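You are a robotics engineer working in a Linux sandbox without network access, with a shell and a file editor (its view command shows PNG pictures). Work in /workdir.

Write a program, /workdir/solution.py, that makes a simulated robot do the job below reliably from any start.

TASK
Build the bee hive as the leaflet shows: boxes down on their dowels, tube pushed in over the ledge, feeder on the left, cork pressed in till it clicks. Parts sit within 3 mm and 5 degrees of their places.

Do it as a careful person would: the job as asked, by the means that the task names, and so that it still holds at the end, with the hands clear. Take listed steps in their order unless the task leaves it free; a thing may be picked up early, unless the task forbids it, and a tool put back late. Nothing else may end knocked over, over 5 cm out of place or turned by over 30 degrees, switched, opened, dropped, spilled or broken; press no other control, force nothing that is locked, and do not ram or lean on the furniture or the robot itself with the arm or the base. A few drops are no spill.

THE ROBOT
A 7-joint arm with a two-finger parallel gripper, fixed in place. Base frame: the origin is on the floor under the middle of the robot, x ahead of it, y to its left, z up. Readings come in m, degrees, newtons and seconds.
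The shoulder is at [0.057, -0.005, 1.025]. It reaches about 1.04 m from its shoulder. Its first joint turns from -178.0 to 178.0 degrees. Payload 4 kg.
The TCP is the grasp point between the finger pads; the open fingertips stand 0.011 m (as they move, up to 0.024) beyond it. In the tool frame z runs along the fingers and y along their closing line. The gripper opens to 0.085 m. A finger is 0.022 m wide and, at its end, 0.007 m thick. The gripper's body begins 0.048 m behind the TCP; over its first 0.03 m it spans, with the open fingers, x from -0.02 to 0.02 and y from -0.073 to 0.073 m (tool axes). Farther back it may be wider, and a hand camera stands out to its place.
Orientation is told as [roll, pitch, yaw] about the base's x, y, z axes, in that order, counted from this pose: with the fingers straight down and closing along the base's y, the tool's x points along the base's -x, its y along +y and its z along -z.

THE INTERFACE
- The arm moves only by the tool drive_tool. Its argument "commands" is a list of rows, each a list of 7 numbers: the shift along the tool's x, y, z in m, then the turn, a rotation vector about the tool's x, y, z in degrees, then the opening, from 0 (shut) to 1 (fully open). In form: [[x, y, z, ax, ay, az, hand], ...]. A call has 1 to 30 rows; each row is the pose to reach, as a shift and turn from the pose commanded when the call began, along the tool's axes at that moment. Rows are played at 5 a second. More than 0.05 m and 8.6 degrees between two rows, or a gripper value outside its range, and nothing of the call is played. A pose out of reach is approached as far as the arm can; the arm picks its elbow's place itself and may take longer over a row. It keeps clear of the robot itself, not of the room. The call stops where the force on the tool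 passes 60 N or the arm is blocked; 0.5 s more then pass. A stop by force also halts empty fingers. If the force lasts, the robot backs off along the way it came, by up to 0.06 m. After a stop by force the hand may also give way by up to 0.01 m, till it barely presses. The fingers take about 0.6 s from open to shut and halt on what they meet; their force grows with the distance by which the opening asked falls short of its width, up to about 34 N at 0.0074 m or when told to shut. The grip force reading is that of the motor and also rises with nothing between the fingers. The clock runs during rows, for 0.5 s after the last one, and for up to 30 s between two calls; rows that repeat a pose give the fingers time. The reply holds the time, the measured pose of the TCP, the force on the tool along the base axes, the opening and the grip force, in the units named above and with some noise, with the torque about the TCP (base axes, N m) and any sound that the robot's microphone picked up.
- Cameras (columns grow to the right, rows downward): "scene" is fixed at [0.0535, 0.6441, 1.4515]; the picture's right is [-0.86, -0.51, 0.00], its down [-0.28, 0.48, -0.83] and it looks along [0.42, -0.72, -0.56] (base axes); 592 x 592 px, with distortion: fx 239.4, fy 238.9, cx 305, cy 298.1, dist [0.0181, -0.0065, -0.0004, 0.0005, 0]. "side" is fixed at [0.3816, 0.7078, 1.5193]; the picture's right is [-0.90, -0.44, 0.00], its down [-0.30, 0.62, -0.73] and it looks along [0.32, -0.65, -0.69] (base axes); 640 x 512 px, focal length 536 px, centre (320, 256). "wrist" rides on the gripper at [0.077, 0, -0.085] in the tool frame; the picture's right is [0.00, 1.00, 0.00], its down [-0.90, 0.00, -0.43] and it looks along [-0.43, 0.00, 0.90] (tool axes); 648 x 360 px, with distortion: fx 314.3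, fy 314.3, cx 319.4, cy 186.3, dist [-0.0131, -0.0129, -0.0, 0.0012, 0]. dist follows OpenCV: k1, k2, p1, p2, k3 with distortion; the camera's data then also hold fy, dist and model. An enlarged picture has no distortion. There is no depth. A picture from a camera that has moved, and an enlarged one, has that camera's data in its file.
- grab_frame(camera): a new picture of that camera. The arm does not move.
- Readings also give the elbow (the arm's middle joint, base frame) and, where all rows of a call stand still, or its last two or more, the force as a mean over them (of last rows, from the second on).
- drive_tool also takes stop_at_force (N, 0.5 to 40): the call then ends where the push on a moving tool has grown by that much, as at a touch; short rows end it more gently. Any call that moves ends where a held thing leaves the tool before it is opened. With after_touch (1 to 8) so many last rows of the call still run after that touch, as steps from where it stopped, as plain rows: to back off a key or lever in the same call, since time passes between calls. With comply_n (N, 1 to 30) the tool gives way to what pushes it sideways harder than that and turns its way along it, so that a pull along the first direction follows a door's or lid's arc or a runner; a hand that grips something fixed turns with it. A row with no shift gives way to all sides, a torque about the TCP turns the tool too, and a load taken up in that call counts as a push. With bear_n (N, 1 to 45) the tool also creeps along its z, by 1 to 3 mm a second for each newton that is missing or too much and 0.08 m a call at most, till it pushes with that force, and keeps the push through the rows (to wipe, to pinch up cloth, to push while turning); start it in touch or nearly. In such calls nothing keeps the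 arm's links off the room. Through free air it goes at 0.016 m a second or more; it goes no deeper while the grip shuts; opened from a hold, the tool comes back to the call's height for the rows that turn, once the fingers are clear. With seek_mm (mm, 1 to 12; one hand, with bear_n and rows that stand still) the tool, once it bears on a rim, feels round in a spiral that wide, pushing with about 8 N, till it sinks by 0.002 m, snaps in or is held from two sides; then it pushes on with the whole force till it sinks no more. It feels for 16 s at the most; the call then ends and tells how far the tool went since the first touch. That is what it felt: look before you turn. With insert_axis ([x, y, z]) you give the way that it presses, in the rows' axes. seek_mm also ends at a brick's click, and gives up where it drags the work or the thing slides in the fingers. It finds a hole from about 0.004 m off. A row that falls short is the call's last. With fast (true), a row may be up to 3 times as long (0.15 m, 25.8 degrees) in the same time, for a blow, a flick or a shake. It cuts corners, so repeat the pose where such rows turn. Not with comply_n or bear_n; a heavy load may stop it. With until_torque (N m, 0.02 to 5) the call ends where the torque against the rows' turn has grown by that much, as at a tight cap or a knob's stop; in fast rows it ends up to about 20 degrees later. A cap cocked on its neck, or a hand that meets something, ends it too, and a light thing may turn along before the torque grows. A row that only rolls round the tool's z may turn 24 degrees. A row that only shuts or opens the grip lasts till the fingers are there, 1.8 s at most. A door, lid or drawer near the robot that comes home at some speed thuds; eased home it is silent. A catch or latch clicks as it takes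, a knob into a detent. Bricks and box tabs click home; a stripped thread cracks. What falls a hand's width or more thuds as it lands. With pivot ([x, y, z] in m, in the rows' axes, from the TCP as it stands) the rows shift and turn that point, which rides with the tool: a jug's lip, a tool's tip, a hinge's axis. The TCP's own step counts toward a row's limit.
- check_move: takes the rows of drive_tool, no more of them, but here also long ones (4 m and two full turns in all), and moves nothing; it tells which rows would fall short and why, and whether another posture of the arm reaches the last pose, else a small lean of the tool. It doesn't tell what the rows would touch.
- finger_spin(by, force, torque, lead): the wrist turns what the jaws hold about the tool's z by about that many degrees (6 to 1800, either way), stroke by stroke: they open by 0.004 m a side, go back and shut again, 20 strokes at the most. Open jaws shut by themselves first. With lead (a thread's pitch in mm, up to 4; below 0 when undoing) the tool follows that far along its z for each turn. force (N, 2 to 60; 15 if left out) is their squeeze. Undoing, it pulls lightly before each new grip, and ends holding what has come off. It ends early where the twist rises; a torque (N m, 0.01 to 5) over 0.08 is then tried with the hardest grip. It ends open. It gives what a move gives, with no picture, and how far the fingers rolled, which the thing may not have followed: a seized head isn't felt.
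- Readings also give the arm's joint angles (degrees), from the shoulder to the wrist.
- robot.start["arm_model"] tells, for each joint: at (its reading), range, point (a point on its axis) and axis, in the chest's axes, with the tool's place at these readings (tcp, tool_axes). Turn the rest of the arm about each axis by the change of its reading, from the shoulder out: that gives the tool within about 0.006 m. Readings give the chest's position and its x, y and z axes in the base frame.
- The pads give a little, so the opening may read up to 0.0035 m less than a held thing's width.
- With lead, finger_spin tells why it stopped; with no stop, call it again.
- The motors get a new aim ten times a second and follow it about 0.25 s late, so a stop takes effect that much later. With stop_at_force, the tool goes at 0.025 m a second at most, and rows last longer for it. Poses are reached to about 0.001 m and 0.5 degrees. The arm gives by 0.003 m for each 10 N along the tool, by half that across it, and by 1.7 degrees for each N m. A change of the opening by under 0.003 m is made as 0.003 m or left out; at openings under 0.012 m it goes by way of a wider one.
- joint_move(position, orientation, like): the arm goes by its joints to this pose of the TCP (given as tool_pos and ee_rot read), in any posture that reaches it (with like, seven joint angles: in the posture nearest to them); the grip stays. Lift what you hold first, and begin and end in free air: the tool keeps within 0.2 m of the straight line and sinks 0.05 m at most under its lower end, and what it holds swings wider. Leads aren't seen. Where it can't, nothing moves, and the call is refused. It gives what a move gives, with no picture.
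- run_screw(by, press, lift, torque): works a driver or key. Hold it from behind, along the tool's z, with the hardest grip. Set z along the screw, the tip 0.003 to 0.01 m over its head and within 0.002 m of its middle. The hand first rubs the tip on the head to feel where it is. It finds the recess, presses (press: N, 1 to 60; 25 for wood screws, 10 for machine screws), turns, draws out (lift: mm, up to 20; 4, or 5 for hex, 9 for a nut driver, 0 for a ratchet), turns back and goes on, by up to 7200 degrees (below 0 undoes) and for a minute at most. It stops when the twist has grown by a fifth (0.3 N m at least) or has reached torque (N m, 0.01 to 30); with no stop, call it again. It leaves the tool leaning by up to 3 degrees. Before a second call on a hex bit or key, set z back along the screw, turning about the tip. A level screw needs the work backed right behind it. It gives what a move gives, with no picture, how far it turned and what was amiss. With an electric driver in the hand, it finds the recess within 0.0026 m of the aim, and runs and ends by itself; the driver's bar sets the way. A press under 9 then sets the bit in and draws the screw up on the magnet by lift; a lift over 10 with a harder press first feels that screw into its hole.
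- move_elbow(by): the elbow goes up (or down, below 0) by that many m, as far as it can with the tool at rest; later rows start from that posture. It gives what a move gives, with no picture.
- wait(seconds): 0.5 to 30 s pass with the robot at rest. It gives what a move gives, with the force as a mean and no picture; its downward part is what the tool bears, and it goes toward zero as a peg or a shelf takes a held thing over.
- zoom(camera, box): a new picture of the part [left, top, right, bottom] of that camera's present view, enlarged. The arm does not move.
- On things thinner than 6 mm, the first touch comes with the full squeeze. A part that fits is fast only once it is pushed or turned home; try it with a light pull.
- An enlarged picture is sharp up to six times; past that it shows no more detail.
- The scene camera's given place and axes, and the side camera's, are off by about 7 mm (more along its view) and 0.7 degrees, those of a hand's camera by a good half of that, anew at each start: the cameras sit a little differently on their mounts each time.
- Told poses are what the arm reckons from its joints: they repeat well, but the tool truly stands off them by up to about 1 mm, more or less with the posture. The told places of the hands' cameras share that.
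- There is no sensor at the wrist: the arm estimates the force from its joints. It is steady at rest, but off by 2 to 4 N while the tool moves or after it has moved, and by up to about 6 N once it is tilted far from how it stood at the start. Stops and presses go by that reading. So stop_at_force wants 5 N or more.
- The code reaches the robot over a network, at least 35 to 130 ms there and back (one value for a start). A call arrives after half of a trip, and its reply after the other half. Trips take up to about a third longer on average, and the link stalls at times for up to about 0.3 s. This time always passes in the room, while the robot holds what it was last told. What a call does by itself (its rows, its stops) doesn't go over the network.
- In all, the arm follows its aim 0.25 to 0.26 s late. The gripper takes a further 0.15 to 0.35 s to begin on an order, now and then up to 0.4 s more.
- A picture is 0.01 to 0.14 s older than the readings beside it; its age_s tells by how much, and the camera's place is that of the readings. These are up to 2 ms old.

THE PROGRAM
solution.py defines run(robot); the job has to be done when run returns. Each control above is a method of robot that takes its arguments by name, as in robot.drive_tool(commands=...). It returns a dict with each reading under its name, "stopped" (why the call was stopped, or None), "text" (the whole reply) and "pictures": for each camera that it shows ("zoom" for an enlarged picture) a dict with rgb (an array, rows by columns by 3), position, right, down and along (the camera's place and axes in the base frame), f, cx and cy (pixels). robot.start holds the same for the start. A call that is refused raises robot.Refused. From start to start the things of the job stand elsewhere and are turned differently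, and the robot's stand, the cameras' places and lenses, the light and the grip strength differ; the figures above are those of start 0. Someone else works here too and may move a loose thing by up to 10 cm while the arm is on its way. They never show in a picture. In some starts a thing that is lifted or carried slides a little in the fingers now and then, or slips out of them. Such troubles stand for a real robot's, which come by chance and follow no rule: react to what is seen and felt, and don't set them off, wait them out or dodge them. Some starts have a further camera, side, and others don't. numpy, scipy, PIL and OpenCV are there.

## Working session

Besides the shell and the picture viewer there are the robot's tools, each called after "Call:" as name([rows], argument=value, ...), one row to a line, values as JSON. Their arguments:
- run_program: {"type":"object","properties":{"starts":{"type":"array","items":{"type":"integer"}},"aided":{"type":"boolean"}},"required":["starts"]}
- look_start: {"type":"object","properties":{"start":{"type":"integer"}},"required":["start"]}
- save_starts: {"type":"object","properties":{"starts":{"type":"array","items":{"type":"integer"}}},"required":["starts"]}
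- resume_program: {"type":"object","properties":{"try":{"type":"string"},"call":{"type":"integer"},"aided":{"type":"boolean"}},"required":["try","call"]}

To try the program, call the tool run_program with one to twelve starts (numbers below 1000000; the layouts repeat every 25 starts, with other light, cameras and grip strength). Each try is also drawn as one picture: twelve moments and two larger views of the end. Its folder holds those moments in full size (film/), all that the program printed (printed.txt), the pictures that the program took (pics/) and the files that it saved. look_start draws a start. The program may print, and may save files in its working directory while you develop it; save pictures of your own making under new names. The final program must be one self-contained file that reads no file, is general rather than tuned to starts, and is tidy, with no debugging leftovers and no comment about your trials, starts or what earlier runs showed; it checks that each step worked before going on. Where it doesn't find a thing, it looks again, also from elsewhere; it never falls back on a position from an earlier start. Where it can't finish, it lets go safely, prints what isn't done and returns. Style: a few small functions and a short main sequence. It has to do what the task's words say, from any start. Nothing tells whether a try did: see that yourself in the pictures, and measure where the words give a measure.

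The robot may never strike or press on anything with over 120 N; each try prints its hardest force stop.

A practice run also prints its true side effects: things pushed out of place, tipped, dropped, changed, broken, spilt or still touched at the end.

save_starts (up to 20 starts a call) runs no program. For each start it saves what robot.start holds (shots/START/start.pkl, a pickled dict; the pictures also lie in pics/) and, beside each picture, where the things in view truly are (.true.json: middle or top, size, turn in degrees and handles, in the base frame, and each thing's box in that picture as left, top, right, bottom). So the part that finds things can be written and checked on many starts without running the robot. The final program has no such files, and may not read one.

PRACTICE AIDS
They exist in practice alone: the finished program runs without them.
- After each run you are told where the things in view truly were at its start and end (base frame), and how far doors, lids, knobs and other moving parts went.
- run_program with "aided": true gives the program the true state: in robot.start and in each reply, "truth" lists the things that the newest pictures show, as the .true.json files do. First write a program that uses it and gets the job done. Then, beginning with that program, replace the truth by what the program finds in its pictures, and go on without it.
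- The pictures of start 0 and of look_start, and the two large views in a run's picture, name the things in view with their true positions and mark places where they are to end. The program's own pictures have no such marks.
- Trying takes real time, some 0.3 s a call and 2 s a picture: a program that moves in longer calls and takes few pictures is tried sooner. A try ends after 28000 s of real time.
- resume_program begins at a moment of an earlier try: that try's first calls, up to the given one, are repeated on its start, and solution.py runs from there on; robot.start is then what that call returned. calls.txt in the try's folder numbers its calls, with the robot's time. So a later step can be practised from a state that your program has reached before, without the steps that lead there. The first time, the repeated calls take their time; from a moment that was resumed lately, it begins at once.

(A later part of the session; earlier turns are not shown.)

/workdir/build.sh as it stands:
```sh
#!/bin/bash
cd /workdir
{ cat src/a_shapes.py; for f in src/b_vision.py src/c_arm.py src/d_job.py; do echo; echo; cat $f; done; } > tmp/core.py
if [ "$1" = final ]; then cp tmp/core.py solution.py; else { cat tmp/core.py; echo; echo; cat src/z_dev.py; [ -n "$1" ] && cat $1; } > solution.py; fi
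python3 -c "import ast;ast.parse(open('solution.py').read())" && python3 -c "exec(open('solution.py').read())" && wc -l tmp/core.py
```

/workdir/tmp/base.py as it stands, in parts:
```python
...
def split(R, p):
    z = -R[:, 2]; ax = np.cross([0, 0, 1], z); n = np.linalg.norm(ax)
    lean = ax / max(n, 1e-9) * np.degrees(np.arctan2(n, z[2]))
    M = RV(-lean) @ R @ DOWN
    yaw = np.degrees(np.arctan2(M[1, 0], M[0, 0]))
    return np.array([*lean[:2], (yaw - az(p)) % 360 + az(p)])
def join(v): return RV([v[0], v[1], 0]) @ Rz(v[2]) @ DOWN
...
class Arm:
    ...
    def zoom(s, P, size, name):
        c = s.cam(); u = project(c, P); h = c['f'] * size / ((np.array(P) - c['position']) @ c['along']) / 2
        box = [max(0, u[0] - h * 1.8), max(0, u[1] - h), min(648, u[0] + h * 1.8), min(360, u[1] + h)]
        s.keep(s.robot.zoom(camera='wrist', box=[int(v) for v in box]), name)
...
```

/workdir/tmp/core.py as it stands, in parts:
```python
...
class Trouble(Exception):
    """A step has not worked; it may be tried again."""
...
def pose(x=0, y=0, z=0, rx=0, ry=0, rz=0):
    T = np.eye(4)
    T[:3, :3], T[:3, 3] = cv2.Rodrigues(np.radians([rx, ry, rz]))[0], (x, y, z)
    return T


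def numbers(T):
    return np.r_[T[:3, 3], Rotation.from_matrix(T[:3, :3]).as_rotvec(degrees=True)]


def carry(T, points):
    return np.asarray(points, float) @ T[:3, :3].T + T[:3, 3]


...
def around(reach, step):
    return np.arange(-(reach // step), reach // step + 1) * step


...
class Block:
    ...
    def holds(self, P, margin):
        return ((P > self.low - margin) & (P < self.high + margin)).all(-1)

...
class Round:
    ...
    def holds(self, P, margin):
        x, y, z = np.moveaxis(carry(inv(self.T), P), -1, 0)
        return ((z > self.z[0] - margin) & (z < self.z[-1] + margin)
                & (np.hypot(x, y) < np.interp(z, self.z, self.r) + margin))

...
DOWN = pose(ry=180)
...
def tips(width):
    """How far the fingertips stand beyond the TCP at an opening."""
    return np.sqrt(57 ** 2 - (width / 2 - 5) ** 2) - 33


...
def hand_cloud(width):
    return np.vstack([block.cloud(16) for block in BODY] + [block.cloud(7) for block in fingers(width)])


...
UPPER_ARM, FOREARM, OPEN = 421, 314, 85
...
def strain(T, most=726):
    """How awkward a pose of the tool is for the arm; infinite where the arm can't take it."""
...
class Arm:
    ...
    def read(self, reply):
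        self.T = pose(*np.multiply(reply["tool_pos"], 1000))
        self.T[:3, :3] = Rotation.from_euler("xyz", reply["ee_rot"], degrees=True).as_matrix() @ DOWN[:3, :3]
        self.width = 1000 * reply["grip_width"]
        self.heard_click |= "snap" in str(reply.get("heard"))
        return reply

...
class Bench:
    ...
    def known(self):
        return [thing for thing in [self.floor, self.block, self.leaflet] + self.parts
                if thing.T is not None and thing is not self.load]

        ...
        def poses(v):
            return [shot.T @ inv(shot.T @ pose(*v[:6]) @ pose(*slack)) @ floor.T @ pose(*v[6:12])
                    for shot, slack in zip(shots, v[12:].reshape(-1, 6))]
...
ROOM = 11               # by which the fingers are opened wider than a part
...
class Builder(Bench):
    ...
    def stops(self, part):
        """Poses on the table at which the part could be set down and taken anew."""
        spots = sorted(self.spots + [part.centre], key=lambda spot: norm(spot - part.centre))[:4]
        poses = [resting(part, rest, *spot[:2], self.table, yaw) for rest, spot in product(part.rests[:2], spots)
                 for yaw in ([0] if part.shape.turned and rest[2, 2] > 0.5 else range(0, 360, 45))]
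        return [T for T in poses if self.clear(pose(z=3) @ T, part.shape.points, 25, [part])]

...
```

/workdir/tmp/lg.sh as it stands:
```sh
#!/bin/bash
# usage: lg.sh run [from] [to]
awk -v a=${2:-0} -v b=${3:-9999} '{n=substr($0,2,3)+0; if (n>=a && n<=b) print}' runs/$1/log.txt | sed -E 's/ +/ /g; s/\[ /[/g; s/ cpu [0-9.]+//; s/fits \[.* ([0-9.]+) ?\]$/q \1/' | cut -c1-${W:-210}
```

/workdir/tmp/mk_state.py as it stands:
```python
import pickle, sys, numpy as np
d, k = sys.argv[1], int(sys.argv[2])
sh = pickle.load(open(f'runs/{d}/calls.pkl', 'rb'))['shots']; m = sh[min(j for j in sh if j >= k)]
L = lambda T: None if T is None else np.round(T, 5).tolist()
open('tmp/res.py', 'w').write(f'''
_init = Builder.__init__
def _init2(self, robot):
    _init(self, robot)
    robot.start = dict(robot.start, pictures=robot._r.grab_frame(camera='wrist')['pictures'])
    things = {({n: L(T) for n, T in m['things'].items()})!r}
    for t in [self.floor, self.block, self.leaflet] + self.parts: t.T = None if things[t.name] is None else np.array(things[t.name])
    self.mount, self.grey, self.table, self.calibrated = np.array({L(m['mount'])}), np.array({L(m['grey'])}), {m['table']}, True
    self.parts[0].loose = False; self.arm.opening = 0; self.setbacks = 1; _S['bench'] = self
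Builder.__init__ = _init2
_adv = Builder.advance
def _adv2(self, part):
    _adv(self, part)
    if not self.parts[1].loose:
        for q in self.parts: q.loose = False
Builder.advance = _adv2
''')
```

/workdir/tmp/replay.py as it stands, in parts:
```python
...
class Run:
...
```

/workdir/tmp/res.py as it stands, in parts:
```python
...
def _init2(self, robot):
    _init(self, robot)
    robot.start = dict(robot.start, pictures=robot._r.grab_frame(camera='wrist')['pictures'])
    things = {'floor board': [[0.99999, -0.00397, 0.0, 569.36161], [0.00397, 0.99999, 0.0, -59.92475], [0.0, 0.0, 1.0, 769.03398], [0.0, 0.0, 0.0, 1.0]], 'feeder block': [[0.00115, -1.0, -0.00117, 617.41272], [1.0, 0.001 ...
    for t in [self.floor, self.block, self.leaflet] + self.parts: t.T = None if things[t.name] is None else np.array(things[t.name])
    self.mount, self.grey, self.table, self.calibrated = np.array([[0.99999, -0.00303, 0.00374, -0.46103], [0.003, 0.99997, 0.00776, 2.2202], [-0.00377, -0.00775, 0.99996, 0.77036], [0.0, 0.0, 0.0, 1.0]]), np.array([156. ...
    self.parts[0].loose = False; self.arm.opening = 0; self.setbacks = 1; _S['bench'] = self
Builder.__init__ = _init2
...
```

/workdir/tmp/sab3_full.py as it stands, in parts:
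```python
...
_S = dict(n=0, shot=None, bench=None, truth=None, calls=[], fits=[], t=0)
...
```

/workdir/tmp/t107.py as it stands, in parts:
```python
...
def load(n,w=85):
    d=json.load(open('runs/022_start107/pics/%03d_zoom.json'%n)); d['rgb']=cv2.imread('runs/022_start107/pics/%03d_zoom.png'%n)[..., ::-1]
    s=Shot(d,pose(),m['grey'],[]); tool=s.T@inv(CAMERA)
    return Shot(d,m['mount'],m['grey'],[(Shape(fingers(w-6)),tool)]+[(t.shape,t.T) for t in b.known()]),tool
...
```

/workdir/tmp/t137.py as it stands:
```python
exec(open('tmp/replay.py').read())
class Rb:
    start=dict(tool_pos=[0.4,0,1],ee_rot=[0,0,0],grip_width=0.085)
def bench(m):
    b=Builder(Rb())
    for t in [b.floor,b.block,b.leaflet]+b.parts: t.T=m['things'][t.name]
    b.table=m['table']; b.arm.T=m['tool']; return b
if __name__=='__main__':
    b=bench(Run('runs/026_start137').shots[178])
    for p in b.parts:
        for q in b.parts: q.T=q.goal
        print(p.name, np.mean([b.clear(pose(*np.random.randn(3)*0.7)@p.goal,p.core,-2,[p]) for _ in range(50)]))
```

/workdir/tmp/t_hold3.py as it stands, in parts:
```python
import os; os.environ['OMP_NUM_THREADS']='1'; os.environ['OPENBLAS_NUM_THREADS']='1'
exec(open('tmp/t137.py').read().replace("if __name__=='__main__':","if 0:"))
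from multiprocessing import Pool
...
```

```bash
cd /workdir && cp tmp/final_v4.py solution.py; for r in 044_start163 045_start167 046_start213; do echo == $r; tmp/lg.sh $r | grep -v recognise | head -40; done
```

```text
== 044_start163
[71 440] locate TROUBLE not found: entrance tube q 0.96
[101 559] locate entrance tube at [545.17 276.09 751.71 -118.08 17.75 118.09] off goal [-43.82 336.13 -21.75 0.29 27.38 177.86] err [0.32 -0.26 1.71] yawerr 0.9 tilt 165 q 0.95
[102 559] check_neighbours [0.95 0.53 0.97] q 0.97
[102 559] plan TROUBLE there is no way to take it fits []
[105 576] locate entrance tube at [544.72 275.6 751.75 -118.01 17.86 118.02] off goal [-43.77 335.64 -21.3 0.29 27.57 177.83] err [-0.11 -0.7 1.76] yawerr 0.8 tilt 165 q 0.92
[106 576] check_neighbours [0.87 0.87 0.83] q 0.87
[106 576] plan TROUBLE there is no way to take it fits []
[109 590] locate entrance tube at [544.92 275.63 751.75 -117.98 17.91 117.99] off goal [-43.77 335.66 -21.5 0.29 27.63 177.82] err [0.09 -0.66 1.75] yawerr 0.7 tilt 165 q 0.92
[110 590] check_neighbours [0.78 0.78 0.92] q 0.92
[110 590] plan TROUBLE there is no way to take it fits []
[112 603] locate entrance tube at [544.97 275.68 751.77 -118.01 17.86 118.02] off goal [-43.75 335.72 -21.54 0.3 27.57 177.83] err [0.13 -0.62 1.78] yawerr 0.8 tilt 165 q 0.95
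[113 603] check_neighbours [0.79 0.68 0.88] q 0.88
[113 603] plan TROUBLE there is no way to take it fits []
[116 620] locate entrance tube at [545.46 276.2 751.83 -118.09 17.73 118.1 ] off goal [-43.69 336.23 -22.04 0.29 27.35 177.86] err [0.61 -0.17 1.83] yawerr 1.0 tilt 165 q 0.95
[117 620] check_neighbours [0.96 0.94 0.99] q 0.99
[117 620] plan TROUBLE there is no way to take it fits []
[120 638] locate entrance tube at [544.66 275.59 751.75 -118.02 17.84 118.03] off goal [-43.77 335.63 -21.23 0.29 27.53 177.83] err [-0.18 -0.72 1.76] yawerr 0.8 tilt 165 q 0.91
[121 638] check_neighbours [0.88 0.93 0.81] q 0.93
[121 638] plan TROUBLE there is no way to take it fits []
== 045_start167
[4 294] locate entrance tube at [613.93 61.43 752.52 121.87 11.04 -121.84] off goal [-44.67 122.54 -36.67 0.33 -16.3 179.25] err [1.36 -0.24 1.51] yawerr 0.4 tilt 47 q 0.94
[5 294] check_neighbours [0.94] fits [0.94]
[5 294] plan entrance tube final True grasp 21 w21 pick 82.9 [573. 61. 775. -18. -3. 190.] place 21.0 [536. -61. 816. 0. -0. 180.] fits []
[14 316] pick width 20.2 q 0.95
[18 326] check_hold change [-0.55 0.13 5.07 -0. -0. -0.01] off goal [-5.3 0.23 38.33 -0.2 -0.39 -179.98] w 20.2 err [0.69 -0.7 1.52] yawerr -1.0 tilt 65 q 0.97
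[20 328] check_hold change [0.1 0.07 0.18 -0. 0.01 -0.03] off goal [-0.01 -0.19 31.34 -0.45 -0.45 179.62] w 20.2 err [0.66 -1.37 1.64] yawerr 37.1 tilt 66 q 0.85
[21 334] drive_tool {'stop_at_force': 14} pos [0.5371, -0.0617, 0.8209] F [-2.8, 0.3, -0.2] M [0.1, -0.26, 0.1] w 0.0202 STOP stopped in row 25: touch as the tool got
[28 344] locate entrance tube at [576.54 -61.52 796.63 0.04 -90.27 0.01] off goal [-0.37 -0.43 0.46 0.08 -0.05 0. ] err [0.54 -0.53 1.51] yawerr 177.2 tilt 66 q 0.63
== 046_start213
[8 267] locate entrance tube at [458.41 -65.8 776.06 -157.14 6.23 83.83] off goal [-17.98 -4.93 66.48 51.95 -6.96 -171.03] err [-2.12 0.77 -2.43] yawerr -17.8 tilt 44 q 0.93
[9 267] check_neighbours [] fits []
[9 267] plan TROUBLE there is no way to take it fits []
[12 288] locate entrance tube at [459.63 -66.64 776.71 -158.08 11.69 84.8 ] off goal [-17.34 -5.78 65.27 50.49 -8.86 -167.69] err [-0.94 0.04 -1.72] yawerr -24.6 tilt 44 q 0.92
[13 288] check_neighbours [] fits []
[13 288] plan TROUBLE there is no way to take it fits []
[16 308] locate entrance tube at [459.22 -65.89 777.36 -157.18 5.62 83.29] off goal [-16.68 -5.03 65.68 52.57 -6.81 -171.31] err [-1.24 0.69 -1.24] yawerr -17.0 tilt 44 q 0.96
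[17 308] check_neighbours [] fits []
[17 308] plan TROUBLE there is no way to take it fits []
[20 326] locate entrance tube at [458.88 -66.03 776.66 -157.12 5.58 83.49] off goal [-17.38 -5.16 66.02 52.36 -6.73 -171.37] err [-1.61 0.53 -1.89] yawerr -17.0 tilt 44 q 0.89
[21 326] check_neighbours [] fits []
[21 326] plan TROUBLE there is no way to take it fits []
[23 346] locate entrance tube at [458.9 -65.8 776.77 -157.1 5.59 83.48] off goal [-17.26 -4.94 65.99 52.37 -6.76 -171.38] err [-1.59 0.77 -1.78] yawerr -17.0 tilt 44 q 0.88
[24 346] check_neighbours [] fits []
[24 346] plan TROUBLE there is no way to take it fits []
[27 367] locate entrance tube at [459.52 -66.21 777.84 -157. 5.38 83.5 ] off goal [-16.2 -5.36 65.37 52.35 -6.72 -171.55] err [-0.98 0.36 -0.69] yawerr -16.7 tilt 44 q 0.96
[28 367] check_neighbours [] fits []
[28 367] plan TROUBLE there is no way to take it fits []
[31 388] locate entrance tube at [459.19 -66.33 778.2 -157.02 5.09 82.74] off goal [-15.84 -5.49 65.7 53.11 -6.92 -171.7 ] err [-1.2 0.34 -0.49] yawerr -16.1 tilt 44 q 0.96
[32 388] check_neighbours [] fits []
[32 388] plan TROUBLE there is no way to take it fits []
```

```bash
cd /workdir && cat > tmp/t_plan2.py <<'EOF'
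exec(open('tmp/t137.py').read().replace("if __name__=='__main__':","if 0:"))
for d,k in (('046_start213',9),('044_start163',102)):
    r=Run('runs/'+d); m=r.shots[k]; b=bench(m); p=b.parts[1]
    print(d, p.centre, p.T[:3,2])
    starts=b.holds(p,p.T,p.grasps); sk=b.holds(p,p.T,p.grasps,around(21,3))
    across=[g for g in p.grasps if abs(g.tool[2,1])<0.5]; ends=b.holds(p,p.goal,across)
    print('starts',len(starts),'skew',len(sk),'ends',len(ends),'stops',len(b.stops(p)))
    for g in p.grasps:
        why=[]
        cloud=hand_cloud(g.width+ROOM)
        for a in p.spins:
            spun=p.T@pose(rz=a); tool=spun@g.tool
            if strain(tool)+strain(pose(z=25)@tool)==np.inf: continue
            if p.shape.holds(carry(inv(spun)@tool,cloud),1.5).any(): why.append('self'); continue
            P=carry(tool,cloud)
            w=[t.name[:5] for t in b.known() if t is not p and t.shape.holds(carry(inv(t.T),P),1.5).any()]
            w3=[t.name[:5]+'3' for t in b.known() if t is not p and t is not p.support and t.shape.holds(carry(inv(t.T),P),3).any()]
            if P[:,2].min()<b.table+2: w.append('tab%.0f'%(P[:,2].min()-b.table))
            why.append('+'.join(w or w3) or 'approach/ok')
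        if why: print('  ',numbers(g.tool@pose(z=tips(g.width))@DOWN).round(0),g.width,'%.0f'%g.cost,g in starts,g in sk,g in ends,why)
EOF
python3 tmp/t_plan2.py 2>&1 | cut -c1-250
```

```text
046_start213 [436.88 -64.23 761.57] [-0.83  0.06 -0.56]
starts 11 skew 21 ends 6 stops 0
   [   0.    0.   48.   -0. -150.   -0.] 21.0 17 False False False ['nest ', 'nest +tab1', 'floor+nest +tab-3', 'floor+nest +tab-6', 'floor+nest +tab-9', 'floor+nest +tab-12', 'floor+nest +tab-15', 'floor+nest +tab-12', 'floor+nest +tab-8', 'floor+ne
   [   0.    0.   44.   -0. -150.   -0.] 21.0 20 False False False ['nest ', 'nest ', 'floor+nest +tab-0', 'floor+nest +tab-3', 'floor+nest +tab-6', 'floor+nest +tab-9', 'floor+nest +tab-13', 'floor+nest +tab-9', 'floor+nest +tab-6', 'floor+nest +tab
   [   0.    0.   44.   -0. -135.   -0.] 21.0 34 False True False ['nest ', 'nest ', 'floor+nest +tab2', 'floor+nest +tab-1', 'floor+nest +tab-7', 'floor+nest +tab-11', 'floor+nest +tab-11', 'floor+nest +upper+tab-6', 'floor+nest +tab-1', 'nest +tab2
   [   0.    0.   42.   -0. -135.   -0.] 21.0 34 True True False ['approach/ok', 'nest ', 'floor+nest ', 'floor+nest +tab0', 'floor+nest +tab-5', 'floor+nest +tab-10', 'floor+nest +upper+tab-10', 'floor+nest +tab-5', 'floor+nest +tab0', 'floor+nest '
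   [   0.    0.   42.   -0. -135.   -0.] 21.0 35 True True False ['approach/ok', 'nest ', 'floor+nest ', 'floor+nest +tab-0', 'floor+nest +tab-5', 'floor+nest +tab-10', 'floor+nest +upper+tab-10', 'floor+nest +tab-5', 'floor+nest +tab0', 'nest ', 'ne
   [   0.    0.   42.   -0. -135.   -0.] 21.0 35 True True False ['approach/ok', 'nest ', 'floor+nest ', 'floor+nest +tab0', 'floor+nest +tab-5', 'floor+nest +tab-10', 'floor+nest +upper+tab-10', 'floor+nest +tab-5', 'floor+nest +tab1', 'floor+nest '
   [   3.    0.   41.   -0. -120.   -0.] 21.0 31 True True False ['approach/ok', 'floor3', 'floor+tab2', 'floor+nest +tab-3', 'floor+nest +tab-8', 'floor+nest +tab-8', 'floor+nest +tab-2', 'floor3', 'approach/ok']
   [   3.    0.   40.   -0. -120.   -0.] 21.0 32 True True False ['approach/ok', 'floor', 'floor', 'floor+nest +tab-2', 'floor+nest +tab-7', 'floor+nest +upper+tab-7', 'floor+nest +tab-2', 'floor', 'approach/ok']
   [   5.    0.   40.   -0. -105.   -0.] 21.0 19 False False False ['floor+tab-6', 'floor+nest +tab-11', 'floor+nest +tab-11', 'floor+tab-6', 'tab-2']
   [   5.    0.   38.   -0. -105.   -0.] 21.0 19 False True False ['floor+tab-5', 'floor+nest +tab-10', 'floor+nest +tab-10', 'floor+tab-5', 'floor+tab-1']
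   [   2.    0.   38.   -0. -105.   -0.] 21.0 39 False True False ['floor+tab-4', 'floor+nest +tab-9', 'floor+tab-8', 'floor+tab-3', 'tab1']
   [   2.    0.   40.   -0. -105.   -0.] 21.0 39 False True False ['floor+tab-5', 'floor+nest +tab-10', 'floor+tab-9', 'floor+tab-4', 'tab0']
   [  8.   0.  37.  -0. -90.  -0.] 21.0 10 False False False ['floor+tab-9']
   [  8.   0.  40.  -0. -90.  -0.] 21.0 10 False False True ['floor+tab-10']
   [  5.   0.  38.  -0. -90.  -0.] 21.0 21 False False False ['floor+tab-7']
   [  5.   0.  40.  -0. -90.  -0.] 21.0 21 False False True ['floor+tab-9']
   [-8.  0. 37.  0. 90.  0.] 21.0 10 False False False ['floor+tab-10']
   [-8.  0. 40.  0. 90.  0.] 21.0 10 False False False ['floor+tab-12']
   [-5.  0. 38.  0. 90.  0.] 21.0 21 False False False ['floor+tab-8']
   [-5.  0. 40.  0. 90.  0.] 21.0 21 False False False ['floor+tab-10']
   [ -5.   0.  40.   0. 105.   0.] 21.0 19 False False False ['floor+tab-11', 'floor+tab-6', 'tab-2', 'floor+tab-6', 'floor+tab-11']
   [ -5.   0.  38.   0. 105.   0.] 21.0 19 False True False ['floor+tab-10', 'floor+tab-5', 'floor+tab-1', 'floor+tab-5', 'floor+tab-10']
   [ -2.   0.  38.   0. 105.   0.] 21.0 39 False True False ['floor+tab-8', 'floor+tab-3', 'tab1', 'floor+tab-4', 'floor+tab-9']
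   [ -2.   0.  40.   0. 105.   0.] 21.0 39 False True False ['floor+tab-9', 'floor+tab-4', 'tab0', 'floor+tab-5', 'floor+tab-10']
   [ -3.   0.  41.   0. 120.   0.] 21.0 31 True True False ['floor+tab-8', 'floor+tab-2', 'floor3', 'approach/ok', 'floor+tab2', 'floor+nest +tab-3', 'floor+nest +tab-8']
   [ -3.   0.  40.   0. 120.   0.] 21.0 32 True True False ['floor+upper+tab-7', 'floor+tab-2', 'floor', 'approach/ok', 'floor', 'floor+nest +tab-2', 'floor+nest +tab-7']
   [ -0.   0.  44.   0. 135.   0.] 21.0 34 True True False ['floor+nest +tab-11', 'floor+nest +upper+tab-6', 'floor+nest +tab-1', 'tab2', 'approach/ok', 'floor+nest +tab2', 'floor+nest +tab-1', 'floor+nest +tab-7', 'floor+nest +tab-11']
   [ -0.   0.  42.   0. 135.   0.] 21.0 34 True True False ['floor+nest +upper+tab-10', 'floor+nest +tab-5', 'floor+nest +tab0', 'floor', 'approach/ok', 'floor', 'floor+nest +tab0', 'floor+nest +tab-5', 'floor+nest +tab-10']
   [  0.   0.  42.   0. 135.   0.] 21.0 35 True True False ['floor+nest +upper+tab-10', 'floor+nest +tab-5', 'floor+nest +tab0', 'floor3', 'approach/ok', 'floor', 'floor+nest +tab-0', 'floor+nest +tab-5', 'floor+nest +tab-10']
   [  0.   0.  42.   0. 135.   0.] 21.0 35 True True False ['floor+nest +upper+tab-10', 'floor+nest +tab-5', 'floor+nest +tab1', 'floor', 'approach/ok', 'floor', 'floor+nest +tab0', 'floor+nest +tab-5', 'floor+nest +tab-10']
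   [  0.   0.  48.   0. 150.   0.] 21.0 17 False True False ['floor+nest +upper+tab-15', 'floor+nest +tab-12', 'floor+nest +tab-8', 'floor+nest +tab-6', 'nest +tab-3', 'floor+nest +tab-3', 'floor+nest +tab-6', 'floor+nest +tab-9', 'floor+nest +tab-12
   [  0.   0.  44.   0. 150.   0.] 21.0 20 False True False ['floor+nest +upper+tab-13', 'floor+nest +tab-9', 'floor+nest +tab-6', 'floor+nest +tab-3', 'floor+nest +tab-0', 'floor+nest +tab-0', 'floor+nest +tab-3', 'floor+nest +tab-6', 'floor+nest +t
   [ 0.  8. 26. 90. -0. -0.] 52 13 False False False ['floor+tab-10']
   [ 0.  5. 26. 90. -0. -0.] 52 19 False True False ['tab-8']
044_start163 [520.32 283.74 751.71] [-0.96  0.29  0.  ]
starts 2 skew 2 ends 6 stops 0
   [   0.    0.   44.   -0. -135.   -0.] 21.0 34 False False False ['feede+cork+tab0', 'feede+brood+cork+tab-17', 'feede+brood+cork+tab-12', 'feede+brood+cork+tab-7']
   [   0.    0.   42.   -0. -135.   -0.] 21.0 34 False False False ['feede+cork+tab0', 'feede+brood+cork+tab-17', 'feede+brood+cork+tab-12', 'feede+brood+cork+tab-7']
   [   0.    0.   42.   -0. -135.   -0.] 21.0 35 False False False ['feede+cork+tab0', 'feede+brood+cork+tab-16', 'feede+brood+cork+tab-12', 'feede+brood+cork+tab-6']
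   [   0.    0.   42.   -0. -135.   -0.] 21.0 35 False False False ['feede+cork+tab0', 'feede+brood+cork+tab-16', 'feede+brood+cork+tab-12', 'feede+brood+cork+tab-6']
   [   3.    0.   41.   -0. -120.   -0.] 21.0 31 False False False ['cork', 'cork+tab-3', 'brood+cork+tab-13', 'brood+cork+tab-8', 'cork+tab-3']
   [   3.    0.   40.   -0. -120.   -0.] 21.0 32 False False False ['cork', 'cork+tab-3', 'brood+cork+tab-13', 'brood+cork+tab-8', 'cork+tab-3']
   [   5.    0.   40.   -0. -105.   -0.] 21.0 19 False False False ['cork', 'cork+tab-3', 'cork+feede+tab-8', 'cork+tab-12', 'cork+tab-8', 'cork+tab-3']
   [   5.    0.   38.   -0. -105.   -0.] 21.0 19 False False False ['cork', 'cork+tab-3', 'cork+feede+tab-8', 'cork+tab-12', 'cork+tab-8', 'cork+tab-3']
   [   2.    0.   38.   -0. -105.   -0.] 21.0 39 False False False ['cork', 'cork+tab0', 'cork+feede+tab-5', 'cork+tab-10', 'cork+tab-5', 'cork+tab0']
   [   2.    0.   40.   -0. -105.   -0.] 21.0 39 False False False ['cork', 'cork+tab0', 'cork+feede+tab-5', 'cork+tab-10', 'cork+tab-5', 'cork+tab0']
   [  8.   0.  37.  -0. -90.  -0.] 21.0 10 False False False ['cork', 'cork+tab-3', 'cork+feede+tab-7', 'cork+tab-3']
   [  8.   0.  40.  -0. -90.  -0.] 21.0 10 False False True ['cork', 'cork+tab-3', 'cork+feede+tab-7', 'cork+tab-3']
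   [  5.   0.  38.  -0. -90.  -0.] 21.0 21 False False False ['cork', 'cork+tab0', 'cork+feede+tab-5', 'cork+tab0']
   [  5.   0.  40.  -0. -90.  -0.] 21.0 21 False False True ['cork', 'cork+tab0', 'cork+feede+tab-5', 'cork+tab0']
   [  5.   0.  36.   0. -75.   0.] 21.0 19 False False False ['cork', 'cork+tab-3', 'cork+tab-7', 'cork+feede+tab-12']
   [  5.   0.  40.   0. -75.   0.] 21.0 20 False False True ['cork', 'cork+tab-3', 'cork+tab-7', 'cork+feede+tab-12']
   [  2.   0.  34.   0. -75.   0.] 21.0 39 False False False ['cork', 'cork+tab0', 'cork+tab-5', 'cork+feede+tab-10']
   [  2.   0.  40.   0. -75.   0.] 21.0 40 False False True ['cork', 'cork+tab0', 'cork+tab-5', 'cork+feede+tab-10']
   [  2.   0.  32.   0. -60.   0.] 21.0 31 False False False ['cork', 'cork+tab-3', 'cork+tab-8', 'cork+tab-13']
   [  2.   0.  40.   0. -60.   0.] 21.0 33 False False False ['cork', 'cork+tab-3', 'cork+tab-8', 'cork+tab-13']
   [  0.   0.  30.   0. -45.   0.] 21.0 34 False False False ['cork+tab-3', 'cork+tab-8', 'cork+tab-13']
   [  0.   0.  38.   0. -45.   0.] 21.0 34 False False False ['cork+tab-3', 'cork+tab-8', 'cork+tab-13']
   [  0.   0.  30.   0. -45.   0.] 21.0 35 False False False ['cork+tab-3', 'cork+tab-8', 'cork+tab-13']
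   [  0.   0.  38.   0. -45.   0.] 21.0 35 False False False ['cork+tab-3', 'cork+tab-8', 'cork+tab-13']
   [-0.  0. 30.  0. 45.  0.] 21.0 34 False False False ['cork+tab-7', 'cork+tab-12', 'cork+tab-17']
   [-0.  0. 38.  0. 45.  0.] 21.0 34 False False False ['cork+tab-7', 'cork+tab-12', 'cork+tab-17']
   [ 0.  0. 30.  0. 45.  0.] 21.0 35 False False False ['cork+tab-6', 'cork+tab-12', 'cork+tab-16']
   [ 0.  0. 38.  0. 45.  0.] 21.0 35 False False False ['cork+tab-6', 'cork+tab-12', 'cork+tab-16']
   [-2.  0. 32.  0. 60.  0.] 21.0 31 False False False ['cork', 'cork+tab-3', 'cork+tab-8', 'cork+tab-13']
   [-2.  0. 40.  0. 60.  0.] 21.0 33 False False False ['cork', 'cork+tab-3', 'cork+tab-8', 'cork+tab-13']
   [-5.  0. 36.  0. 75.  0.] 21.0 19 False False False ['cork', 'cork+tab-3', 'cork+tab-7', 'cork+feede+tab-12']
   [-5.  0. 40.  0. 75.  0.] 21.0 20 False False True ['cork', 'cork+tab-3', 'cork+tab-7', 'cork+feede+tab-12']
   [-2.  0. 34.  0. 75.  0.] 21.0 39 False False False ['cork', 'cork+tab0', 'cork+tab-5', 'cork+feede+tab-10']
   [-2.  0. 40.  0. 75.  0.] 21.0 40 False False True ['cork', 'cork+tab0', 'cork+tab-5', 'cork+feede+tab-10']
   [-8.  0. 37.  0. 90.  0.] 21.0 10 False False False ['cork+tab-3', 'cork', 'cork+tab-3', 'cork+feede+tab-7']
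   [-8.  0. 40.  0. 90.  0.] 21.0 10 False False False ['cork+tab-3', 'cork', 'cork+tab-3', 'cork+feede+tab-7']
   [-5.  0. 38.  0. 90.  0.] 21.0 21 False False False ['cork+tab0', 'cork', 'cork+tab0', 'cork+feede+tab-5']
   [-5.  0. 40.  0. 90.  0.] 21.0 21 False False False ['cork+tab0', 'cork', 'cork+tab0', 'cork+feede+tab-5']
   [ -5.   0.  40.   0. 105.   0.] 21.0 19 False False False ['cork+tab-8', 'cork+tab-3', 'cork', 'cork+tab-3', 'cork+feede+tab-8']
   [ -5.   0.  38.   0. 105.   0.] 21.0 19 False False False ['cork+tab-8', 'cork+tab-3', 'cork', 'cork+tab-3', 'cork+feede+tab-8']
   [ -2.   0.  38.   0. 105.   0.] 21.0 39 False False False ['cork+tab-5', 'cork+tab0', 'cork', 'cork+tab0', 'cork+feede+tab-5']
   [ -2.   0.  40.   0. 105.   0.] 21.0 39 False False False ['cork+tab-5', 'cork+tab0', 'cork', 'cork+tab0', 'cork+feede+tab-5']
   [ -3.   0.  41.   0. 120.   0.] 21.0 31 False False False ['cork+tab-3', 'cork', 'cork+tab-3']
   [ -3.   0.  40.   0. 120.   0.] 21.0 32 False False False ['cork+tab-3', 'cork', 'cork+tab-3']
   [ -0.   0.  44.   0. 135.   0.] 21.0 34 False False False ['cork+tab-3', 'cork']
   [ -0.   0.  42.   0. 135.   0.] 21.0 34 False False False ['cork+tab-3', 'cork']
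   [  0.   0.  42.   0. 135.   0.] 21.0 35 False False False ['cork+tab-3', 'cork']
   [  0.   0.  42.   0. 135.   0.] 21.0 35 False False False ['cork+tab-3', 'cork']
   [ 0.  8. 26. 90. -0. -0.] 52 13 True True False ['approach/ok', 'approach/ok', 'approach/ok', 'tab0']
   [ 0.  5. 26. 90. -0. -0.] 52 19 True True False ['approach/ok', 'approach/ok', 'approach/ok', 'approach/ok']
```

```bash
cd /workdir && sed -i "s/self.parts\[0\].loose = False; self.arm.opening = 0;/self.parts[0].loose = False; self.spots = [np.array([489., 130, 770])]; self.arm.opening = 0;/" tmp/mk_state.py && python3 tmp/mk_state.py 044_start163 101 && ./build.sh tmp/res.py
```

```text
1106 tmp/core.py
```

Call:
resume_program(try="043_start163", call=101, aided=true)

```text
start 163: the program ran to its end; ended at 380 s after 69 calls; force stops 0; side effects: none; picture: runs/047_start163/film.png
truly, at the start (base frame, m): blue nest box middle [0.489, 0.13, 0.77], turned -87.0 degrees; green brood box middle [0.683, 0.122, 0.77], turned 79.0 degrees; yellow honey box middle [0.509, -0.269, 0.763], turned -28.0 degrees; yellow honey box middle [0.77, -0.19, 0.763], turned -83.0 degrees; red hive lid middle [0.625, -0.492, 0.759], turned -121.0 degrees; syrup feeder middle [0.559, 0.389, 0.77], turned 96.0 degrees; bamboo entrance tube middle [0.449, 0.291, 0.75], turned -72.0 degrees; cork middle [0.512, 0.299, 0.755], turned -155.0 degrees
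truly, at the end (base frame, m): blue nest box middle [0.571, -0.06, 0.8], turned -90.0 degrees; green brood box middle [0.683, 0.122, 0.77], turned 79.0 degrees; yellow honey box middle [0.509, -0.269, 0.763], turned -28.0 degrees; yellow honey box middle [0.77, -0.19, 0.763], turned -83.0 degrees; red hive lid middle [0.625, -0.492, 0.759], turned -121.0 degrees; syrup feeder middle [0.559, 0.389, 0.77], turned 96.0 degrees; bamboo entrance tube middle [0.5, -0.06, 0.795], turned 89.0 degrees; cork middle [0.516, 0.31, 0.755], turned -153.0 degrees
Not done: the cork's click
built 8 calls 68 time 380.3 cpu 37
```

```bash
cd /workdir && python3 tmp/mk_state.py 040_start213 13 && ./build.sh tmp/res.py
```

```text
1106 tmp/core.py
```

Call:
resume_program(try="040_start213", call=108, aided=true)

```text
start 213: the program ran to its end; ended at 392 s after 63 calls; force stops 0; side effects: none; picture: runs/048_start213/film.png
truly, at the start (base frame, m): blue nest box middle [0.489, 0.13, 0.77], turned -87.0 degrees; green brood box middle [0.683, 0.122, 0.77], turned 79.0 degrees; yellow honey box middle [0.509, -0.269, 0.763], turned -28.0 degrees; yellow honey box middle [0.77, -0.19, 0.763], turned -83.0 degrees; red hive lid middle [0.625, -0.492, 0.759], turned -121.0 degrees; syrup feeder middle [0.559, 0.389, 0.77], turned 96.0 degrees; bamboo entrance tube middle [0.449, 0.291, 0.75], turned -72.0 degrees; cork middle [0.512, 0.299, 0.755], turned -155.0 degrees; feeder block middle [0.62, 0.28, 0.751], turned -90.0 degrees
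truly, at the end (base frame, m): blue nest box middle [0.571, -0.061, 0.8], turned -90.0 degrees; green brood box middle [0.683, 0.122, 0.77], turned 79.0 degrees; yellow honey box middle [0.509, -0.269, 0.763], turned -28.0 degrees; yellow honey box middle [0.77, -0.19, 0.763], turned -83.0 degrees; red hive lid middle [0.625, -0.492, 0.759], turned -121.0 degrees; syrup feeder middle [0.559, 0.389, 0.77], turned 96.0 degrees; bamboo entrance tube middle [0.5, -0.06, 0.795], turned -89.0 degrees; cork middle [0.512, 0.299, 0.755], turned -155.0 degrees
Not done: the cork's click
built 8 calls 62 time 391.9 cpu 52
```

```bash
cd /workdir && cp tmp/final_v4.py solution.py; for r in 047_start163 048_start213; do echo == $r; tmp/lg.sh $r | grep -v recognise | head -40; done
```

```text
== 047_start163
[4 230] locate entrance tube at [544.79 275.67 751.74 -117.99 17.91 117.99] off goal [-43.78 335.71 -21.37 0.29 27.64 177.82] err [-0.03 -0.61 1.74] yawerr 0.7 tilt 165 q 0.94
[9 240] check_neighbours [0.88 0.48 0.82 1. 0.98 0.58 0.5 0.59 0.58 0.51 0.73 0.85 0.36 0.38 0.78 0.81 0.85 0.84 0.91] q 1.
[9 240] plan entrance tube final False grasp 13 w52 pick 6.6 [520. 283. 764. 0. 0. 73.] place 48.8 [489. 130. 764. -0. -0. 315.] fits []
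[18 266] pick width 52.1 q 0.96
[23 289] check_hold change [-0.63 0.87 -0.41 0.03 0. -0.07] off goal [-24.38 171.99 52.63 -100.78 101.37 41.84] w 52.1 err [0.23 -0.1 1.11] yawerr -89.8 tilt 167 q 0.97
[25 291] check_hold change [0.25 0.11 -0.14 0.08 -0. -0.14] off goal [-38.79 173.1 53.35 -101.14 100.75 41.51] w 52.1 err [0.54 -0.01 0.76] yawerr -89.8 tilt 168 q 0.93
[27 293] check_hold change [-0.16 0. 0.32 0.01 0. -0.04] off goal [-38.82 171.8 54.01 -101.04 101.74 41.66] w 52.1 err [1.04 -0.46 0.63] yawerr -90.3 tilt 167 q 0.93
[28 296] drive_tool {'stop_at_force': 6} pos [0.4882, 0.1293, 0.7629] F [0.6, 0.6, -0.2] M [-0.05, -0.01, 0.11] w 0.0521 STOP stopped in row 11: touch as the tool got
[35 308] locate entrance tube at [470.88 110.56 751.89 -35.06 84.96 35.06] off goal [-43.62 171.13 53.72 -0.21 -166.51 -68.01] err [0.31 -1.11 1.88] yawerr -179.2 tilt 165 q 0.95
[36 308] check_neighbours [] fits []
[36 308] plan entrance tube final True grasp 10 w21 pick 3.8 [500. 139. 768. -0. 0. 45.] place 9.6 [485. -60. 811. -0. -0. 180.] fits []
[45 329] pick width 20.8 q 0.96
[50 351] check_hold change [0.93 -0.01 0.18 0. -0. -0.1 ] off goal [-0.64 -0.52 36.42 -0.59 -0.17 -179.97] w 20.8 err [-0.73 -0.04 1.23] yawerr 26.3 tilt 165 q 0.87
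[52 352] check_hold change [0.2 -0.05 -0.34 0. -0.02 -0.07] off goal [-0.07 0.87 30.97 -0.16 0.07 179.93] w 20.8 err [-0.29 -0.64 1.6 ] yawerr -179.7 tilt 165 q 0.79
[54 354] check_hold change [0.13 0.12 0.15 -0. -0.01 -0.06] off goal [0.07 -0.21 30.55 -0.14 -0.03 179.93] w 20.8 err [0.13 -0.74 1.75] yawerr -179.9 tilt 165 q 0.87
[55 358] drive_tool {'stop_at_force': 14} pos [0.4617, -0.061, 0.8126] F [1.7, -2.1, 1.1] M [0.21, 0.16, 0.03] w 0.0208 STOP stopped in row 10: touch as the tool got
[58 361] check_hold change [-0.1 -0.02 0.29 0. -0.01 -0.07] off goal [-0.35 -0.54 31.03 0.28 0.14 -179.67] w 20.8 err [-0.34 -0.11 1.28] yawerr 131.7 tilt 165 q 0.87
[59 367] drive_tool {'stop_at_force': 14} pos [0.4847, -0.0607, 0.8126] F [-1.4, 0.7, 1.1] M [-0.12, -0.04, 0.14] w 0.0208 STOP stopped in row 24: touch as the tool got
[66 376] locate entrance tube at [525.06 -60.26 795.45 0.32 -90.23 0.43] off goal [-0.44 -0.13 0.62 0.07 -0.06 0. ] err [-0.93 -0.48 0.35] yawerr -16.4 tilt 164 q 0.84
== 048_start213
[8 266] locate entrance tube at [458.65 -65.89 776.47 -157.17 6.23 83.73] off goal [-17.57 -5.02 66.25 52.06 -6.97 -171.02] err [-1.87 0.69 -2.04] yawerr -17.8 tilt 44 q 0.91
[9 266] check_neighbours [] fits []
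[9 266] plan entrance tube final False grasp 31 w21 pick 4.1 [424. -63. 775. -1. -4. 176.] place 52.8 [487. 128. 768. -21. 21. 225.] fits []
[18 308] pick width 21.5 q 0.94
[22 320] check_hold change [1.09 -0.73 -0.35 -0.11 0.03 -0.21] off goal [-22.26 210.17 17.02 -0.58 -68.91 165.84] w 20.8 err [-1.18 -0.06 -1.28] yawerr -51.9 tilt 15 q 0.98
[24 322] check_hold change [-0.33 -0. -0.5 -0.04 0.07 -0.06] off goal [-37.29 209.07 16.65 0.11 -68.4 166.15] w 20.8 err [-0.92 -0.18 -1.11] yawerr -165.8 tilt 15 q 0.95
[25 325] drive_tool {'stop_at_force': 6} pos [0.487, 0.1266, 0.7675] F [-0.4, -0.9, 1.5] M [0.28, 0.04, -0.06] w 0.0208 STOP stopped in row 11: touch as the tool got
[32 335] locate entrance tube at [508.07 148.2 749.68 100.79 41.81 -100.81] off goal [-42.36 209.12 16.06 -0.27 -68.48 165.92] err [-0.3 -0.21 -0.31] yawerr -179.9 tilt 15 q 0.98
[33 335] check_neighbours [] fits []
[33 335] plan entrance tube final True grasp 10 w21 pick 0.0 [479. 120. 765. -0. 0. 225.] place 9.6 [484. -60. 810. -1. -0. 180.] fits []
[42 353] pick width 20.8 q 0.95
[46 367] check_hold change [-0.53 -0.32 -0.48 0. -0.03 -0.17] off goal [0.53 1.07 38.6 0.09 -0.25 179.46] w 20.8 err [-0.74 0.31 -0.46] yawerr 177.3 tilt 13 q 0.94
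[48 369] check_hold change [-0.22 0.55 0.32 -0. 0.02 -0.06] off goal [-0.92 -0.42 31.79 0.09 0.34 -179.54] w 20.8 err [-0.92 -0.19 -0.95] yawerr -85.0 tilt 12 q 0.92
[50 371] check_hold change [0.04 -0.27 0.1 0. 0.02 -0.07] off goal [0.86 -0.05 30.63 -0.27 0.49 179.76] w 20.8 err [-0.76 0.44 -0.22] yawerr -56.3 tilt 13 q 0.92
[52 372] check_hold change [-0.01 -0.21 -0.5 0. 0.01 -0.05] off goal [-0.31 0.18 30.74 -0.34 0.38 -179.94] w 20.8 err [-0.87 0.4 -0.22] yawerr -107.0 tilt 13 q 0.86
[53 378] drive_tool {'stop_at_force': 14} pos [0.4862, -0.0599, 0.8099] F [-1.8, 1.4, 0.5] M [-0.27, -0.04, 0.1] w 0.0208 STOP stopped in row 25: touch as the tool got
[60 388] locate entrance tube at [524.56 -60.57 793.66 -0.22 -90.07 0.63] off goal [-0.37 -0.1 0.31 0.05 -0.04 0. ] err [-1.44 -0.68 -1.38] yawerr 96.6 tilt 13 q 0.72
```

```bash
cd /workdir && cat > tmp/sab4.py <<'EOF'

# ---- practice only: lose plugs in motion
_rng = np.random.default_rng()
_follow = Arm.follow
_AT = {'entrance tube': _rng.uniform(5, 250), ['cork', 'feeder'][_rng.integers(2)]: _rng.uniform(5, 300)}
def _follow2(self, poses, **o):
    b = _S['bench']
    if b is not None and b.load is not None and b.load.name in _AT and not o:
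        p = b.load
        for i, T in enumerate(poses):
            d = carry(T @ inv(b.grasp), p.shape.middle) - carry(p.goal, p.shape.middle)
            if abs(d[1]) < _AT[p.name]:
                del _AT[p.name]
                k = max(i - 1, 0); ps = list(poses[:k + 5]); ps += [ps[-1]] * (k + 5 - len(ps)); 
                if len(ps) > 30: _follow(self, ps[:10]); ps = ps[10:]; k -= 10
                steps = [numbers(inv(self.T) @ T) for T in ps]
                rows = [[*(s[:3] / 1000).tolist(), *s[3:].tolist(), ((b.girth + 5) / OPEN if k <= j < k + 3 else 0)] for j, s in enumerate(steps)]
                self.read(self.robot.drive_tool(commands=rows))
                self.read(self.robot.wait(seconds=2))
                r = self.robot.zoom(camera='scene', box=[0, 0, 592, 592])
                print('DROP', p.name, 'at', d.round(), 'w %.1f ->' % self.width, [((np.array(t['centre']) * 1000 - b.floor.T[:3, 3]).round(), t['tilt']) for t in r.get('truth') or [] if t['name'].endswith(p.name.split()[-1])])
                raise Trouble('dropped on purpose')
    return _follow(self, poses, **o)
Arm.follow = _follow2
EOF
./build.sh tmp/sab4.py
```

```text
1106 tmp/core.py
```

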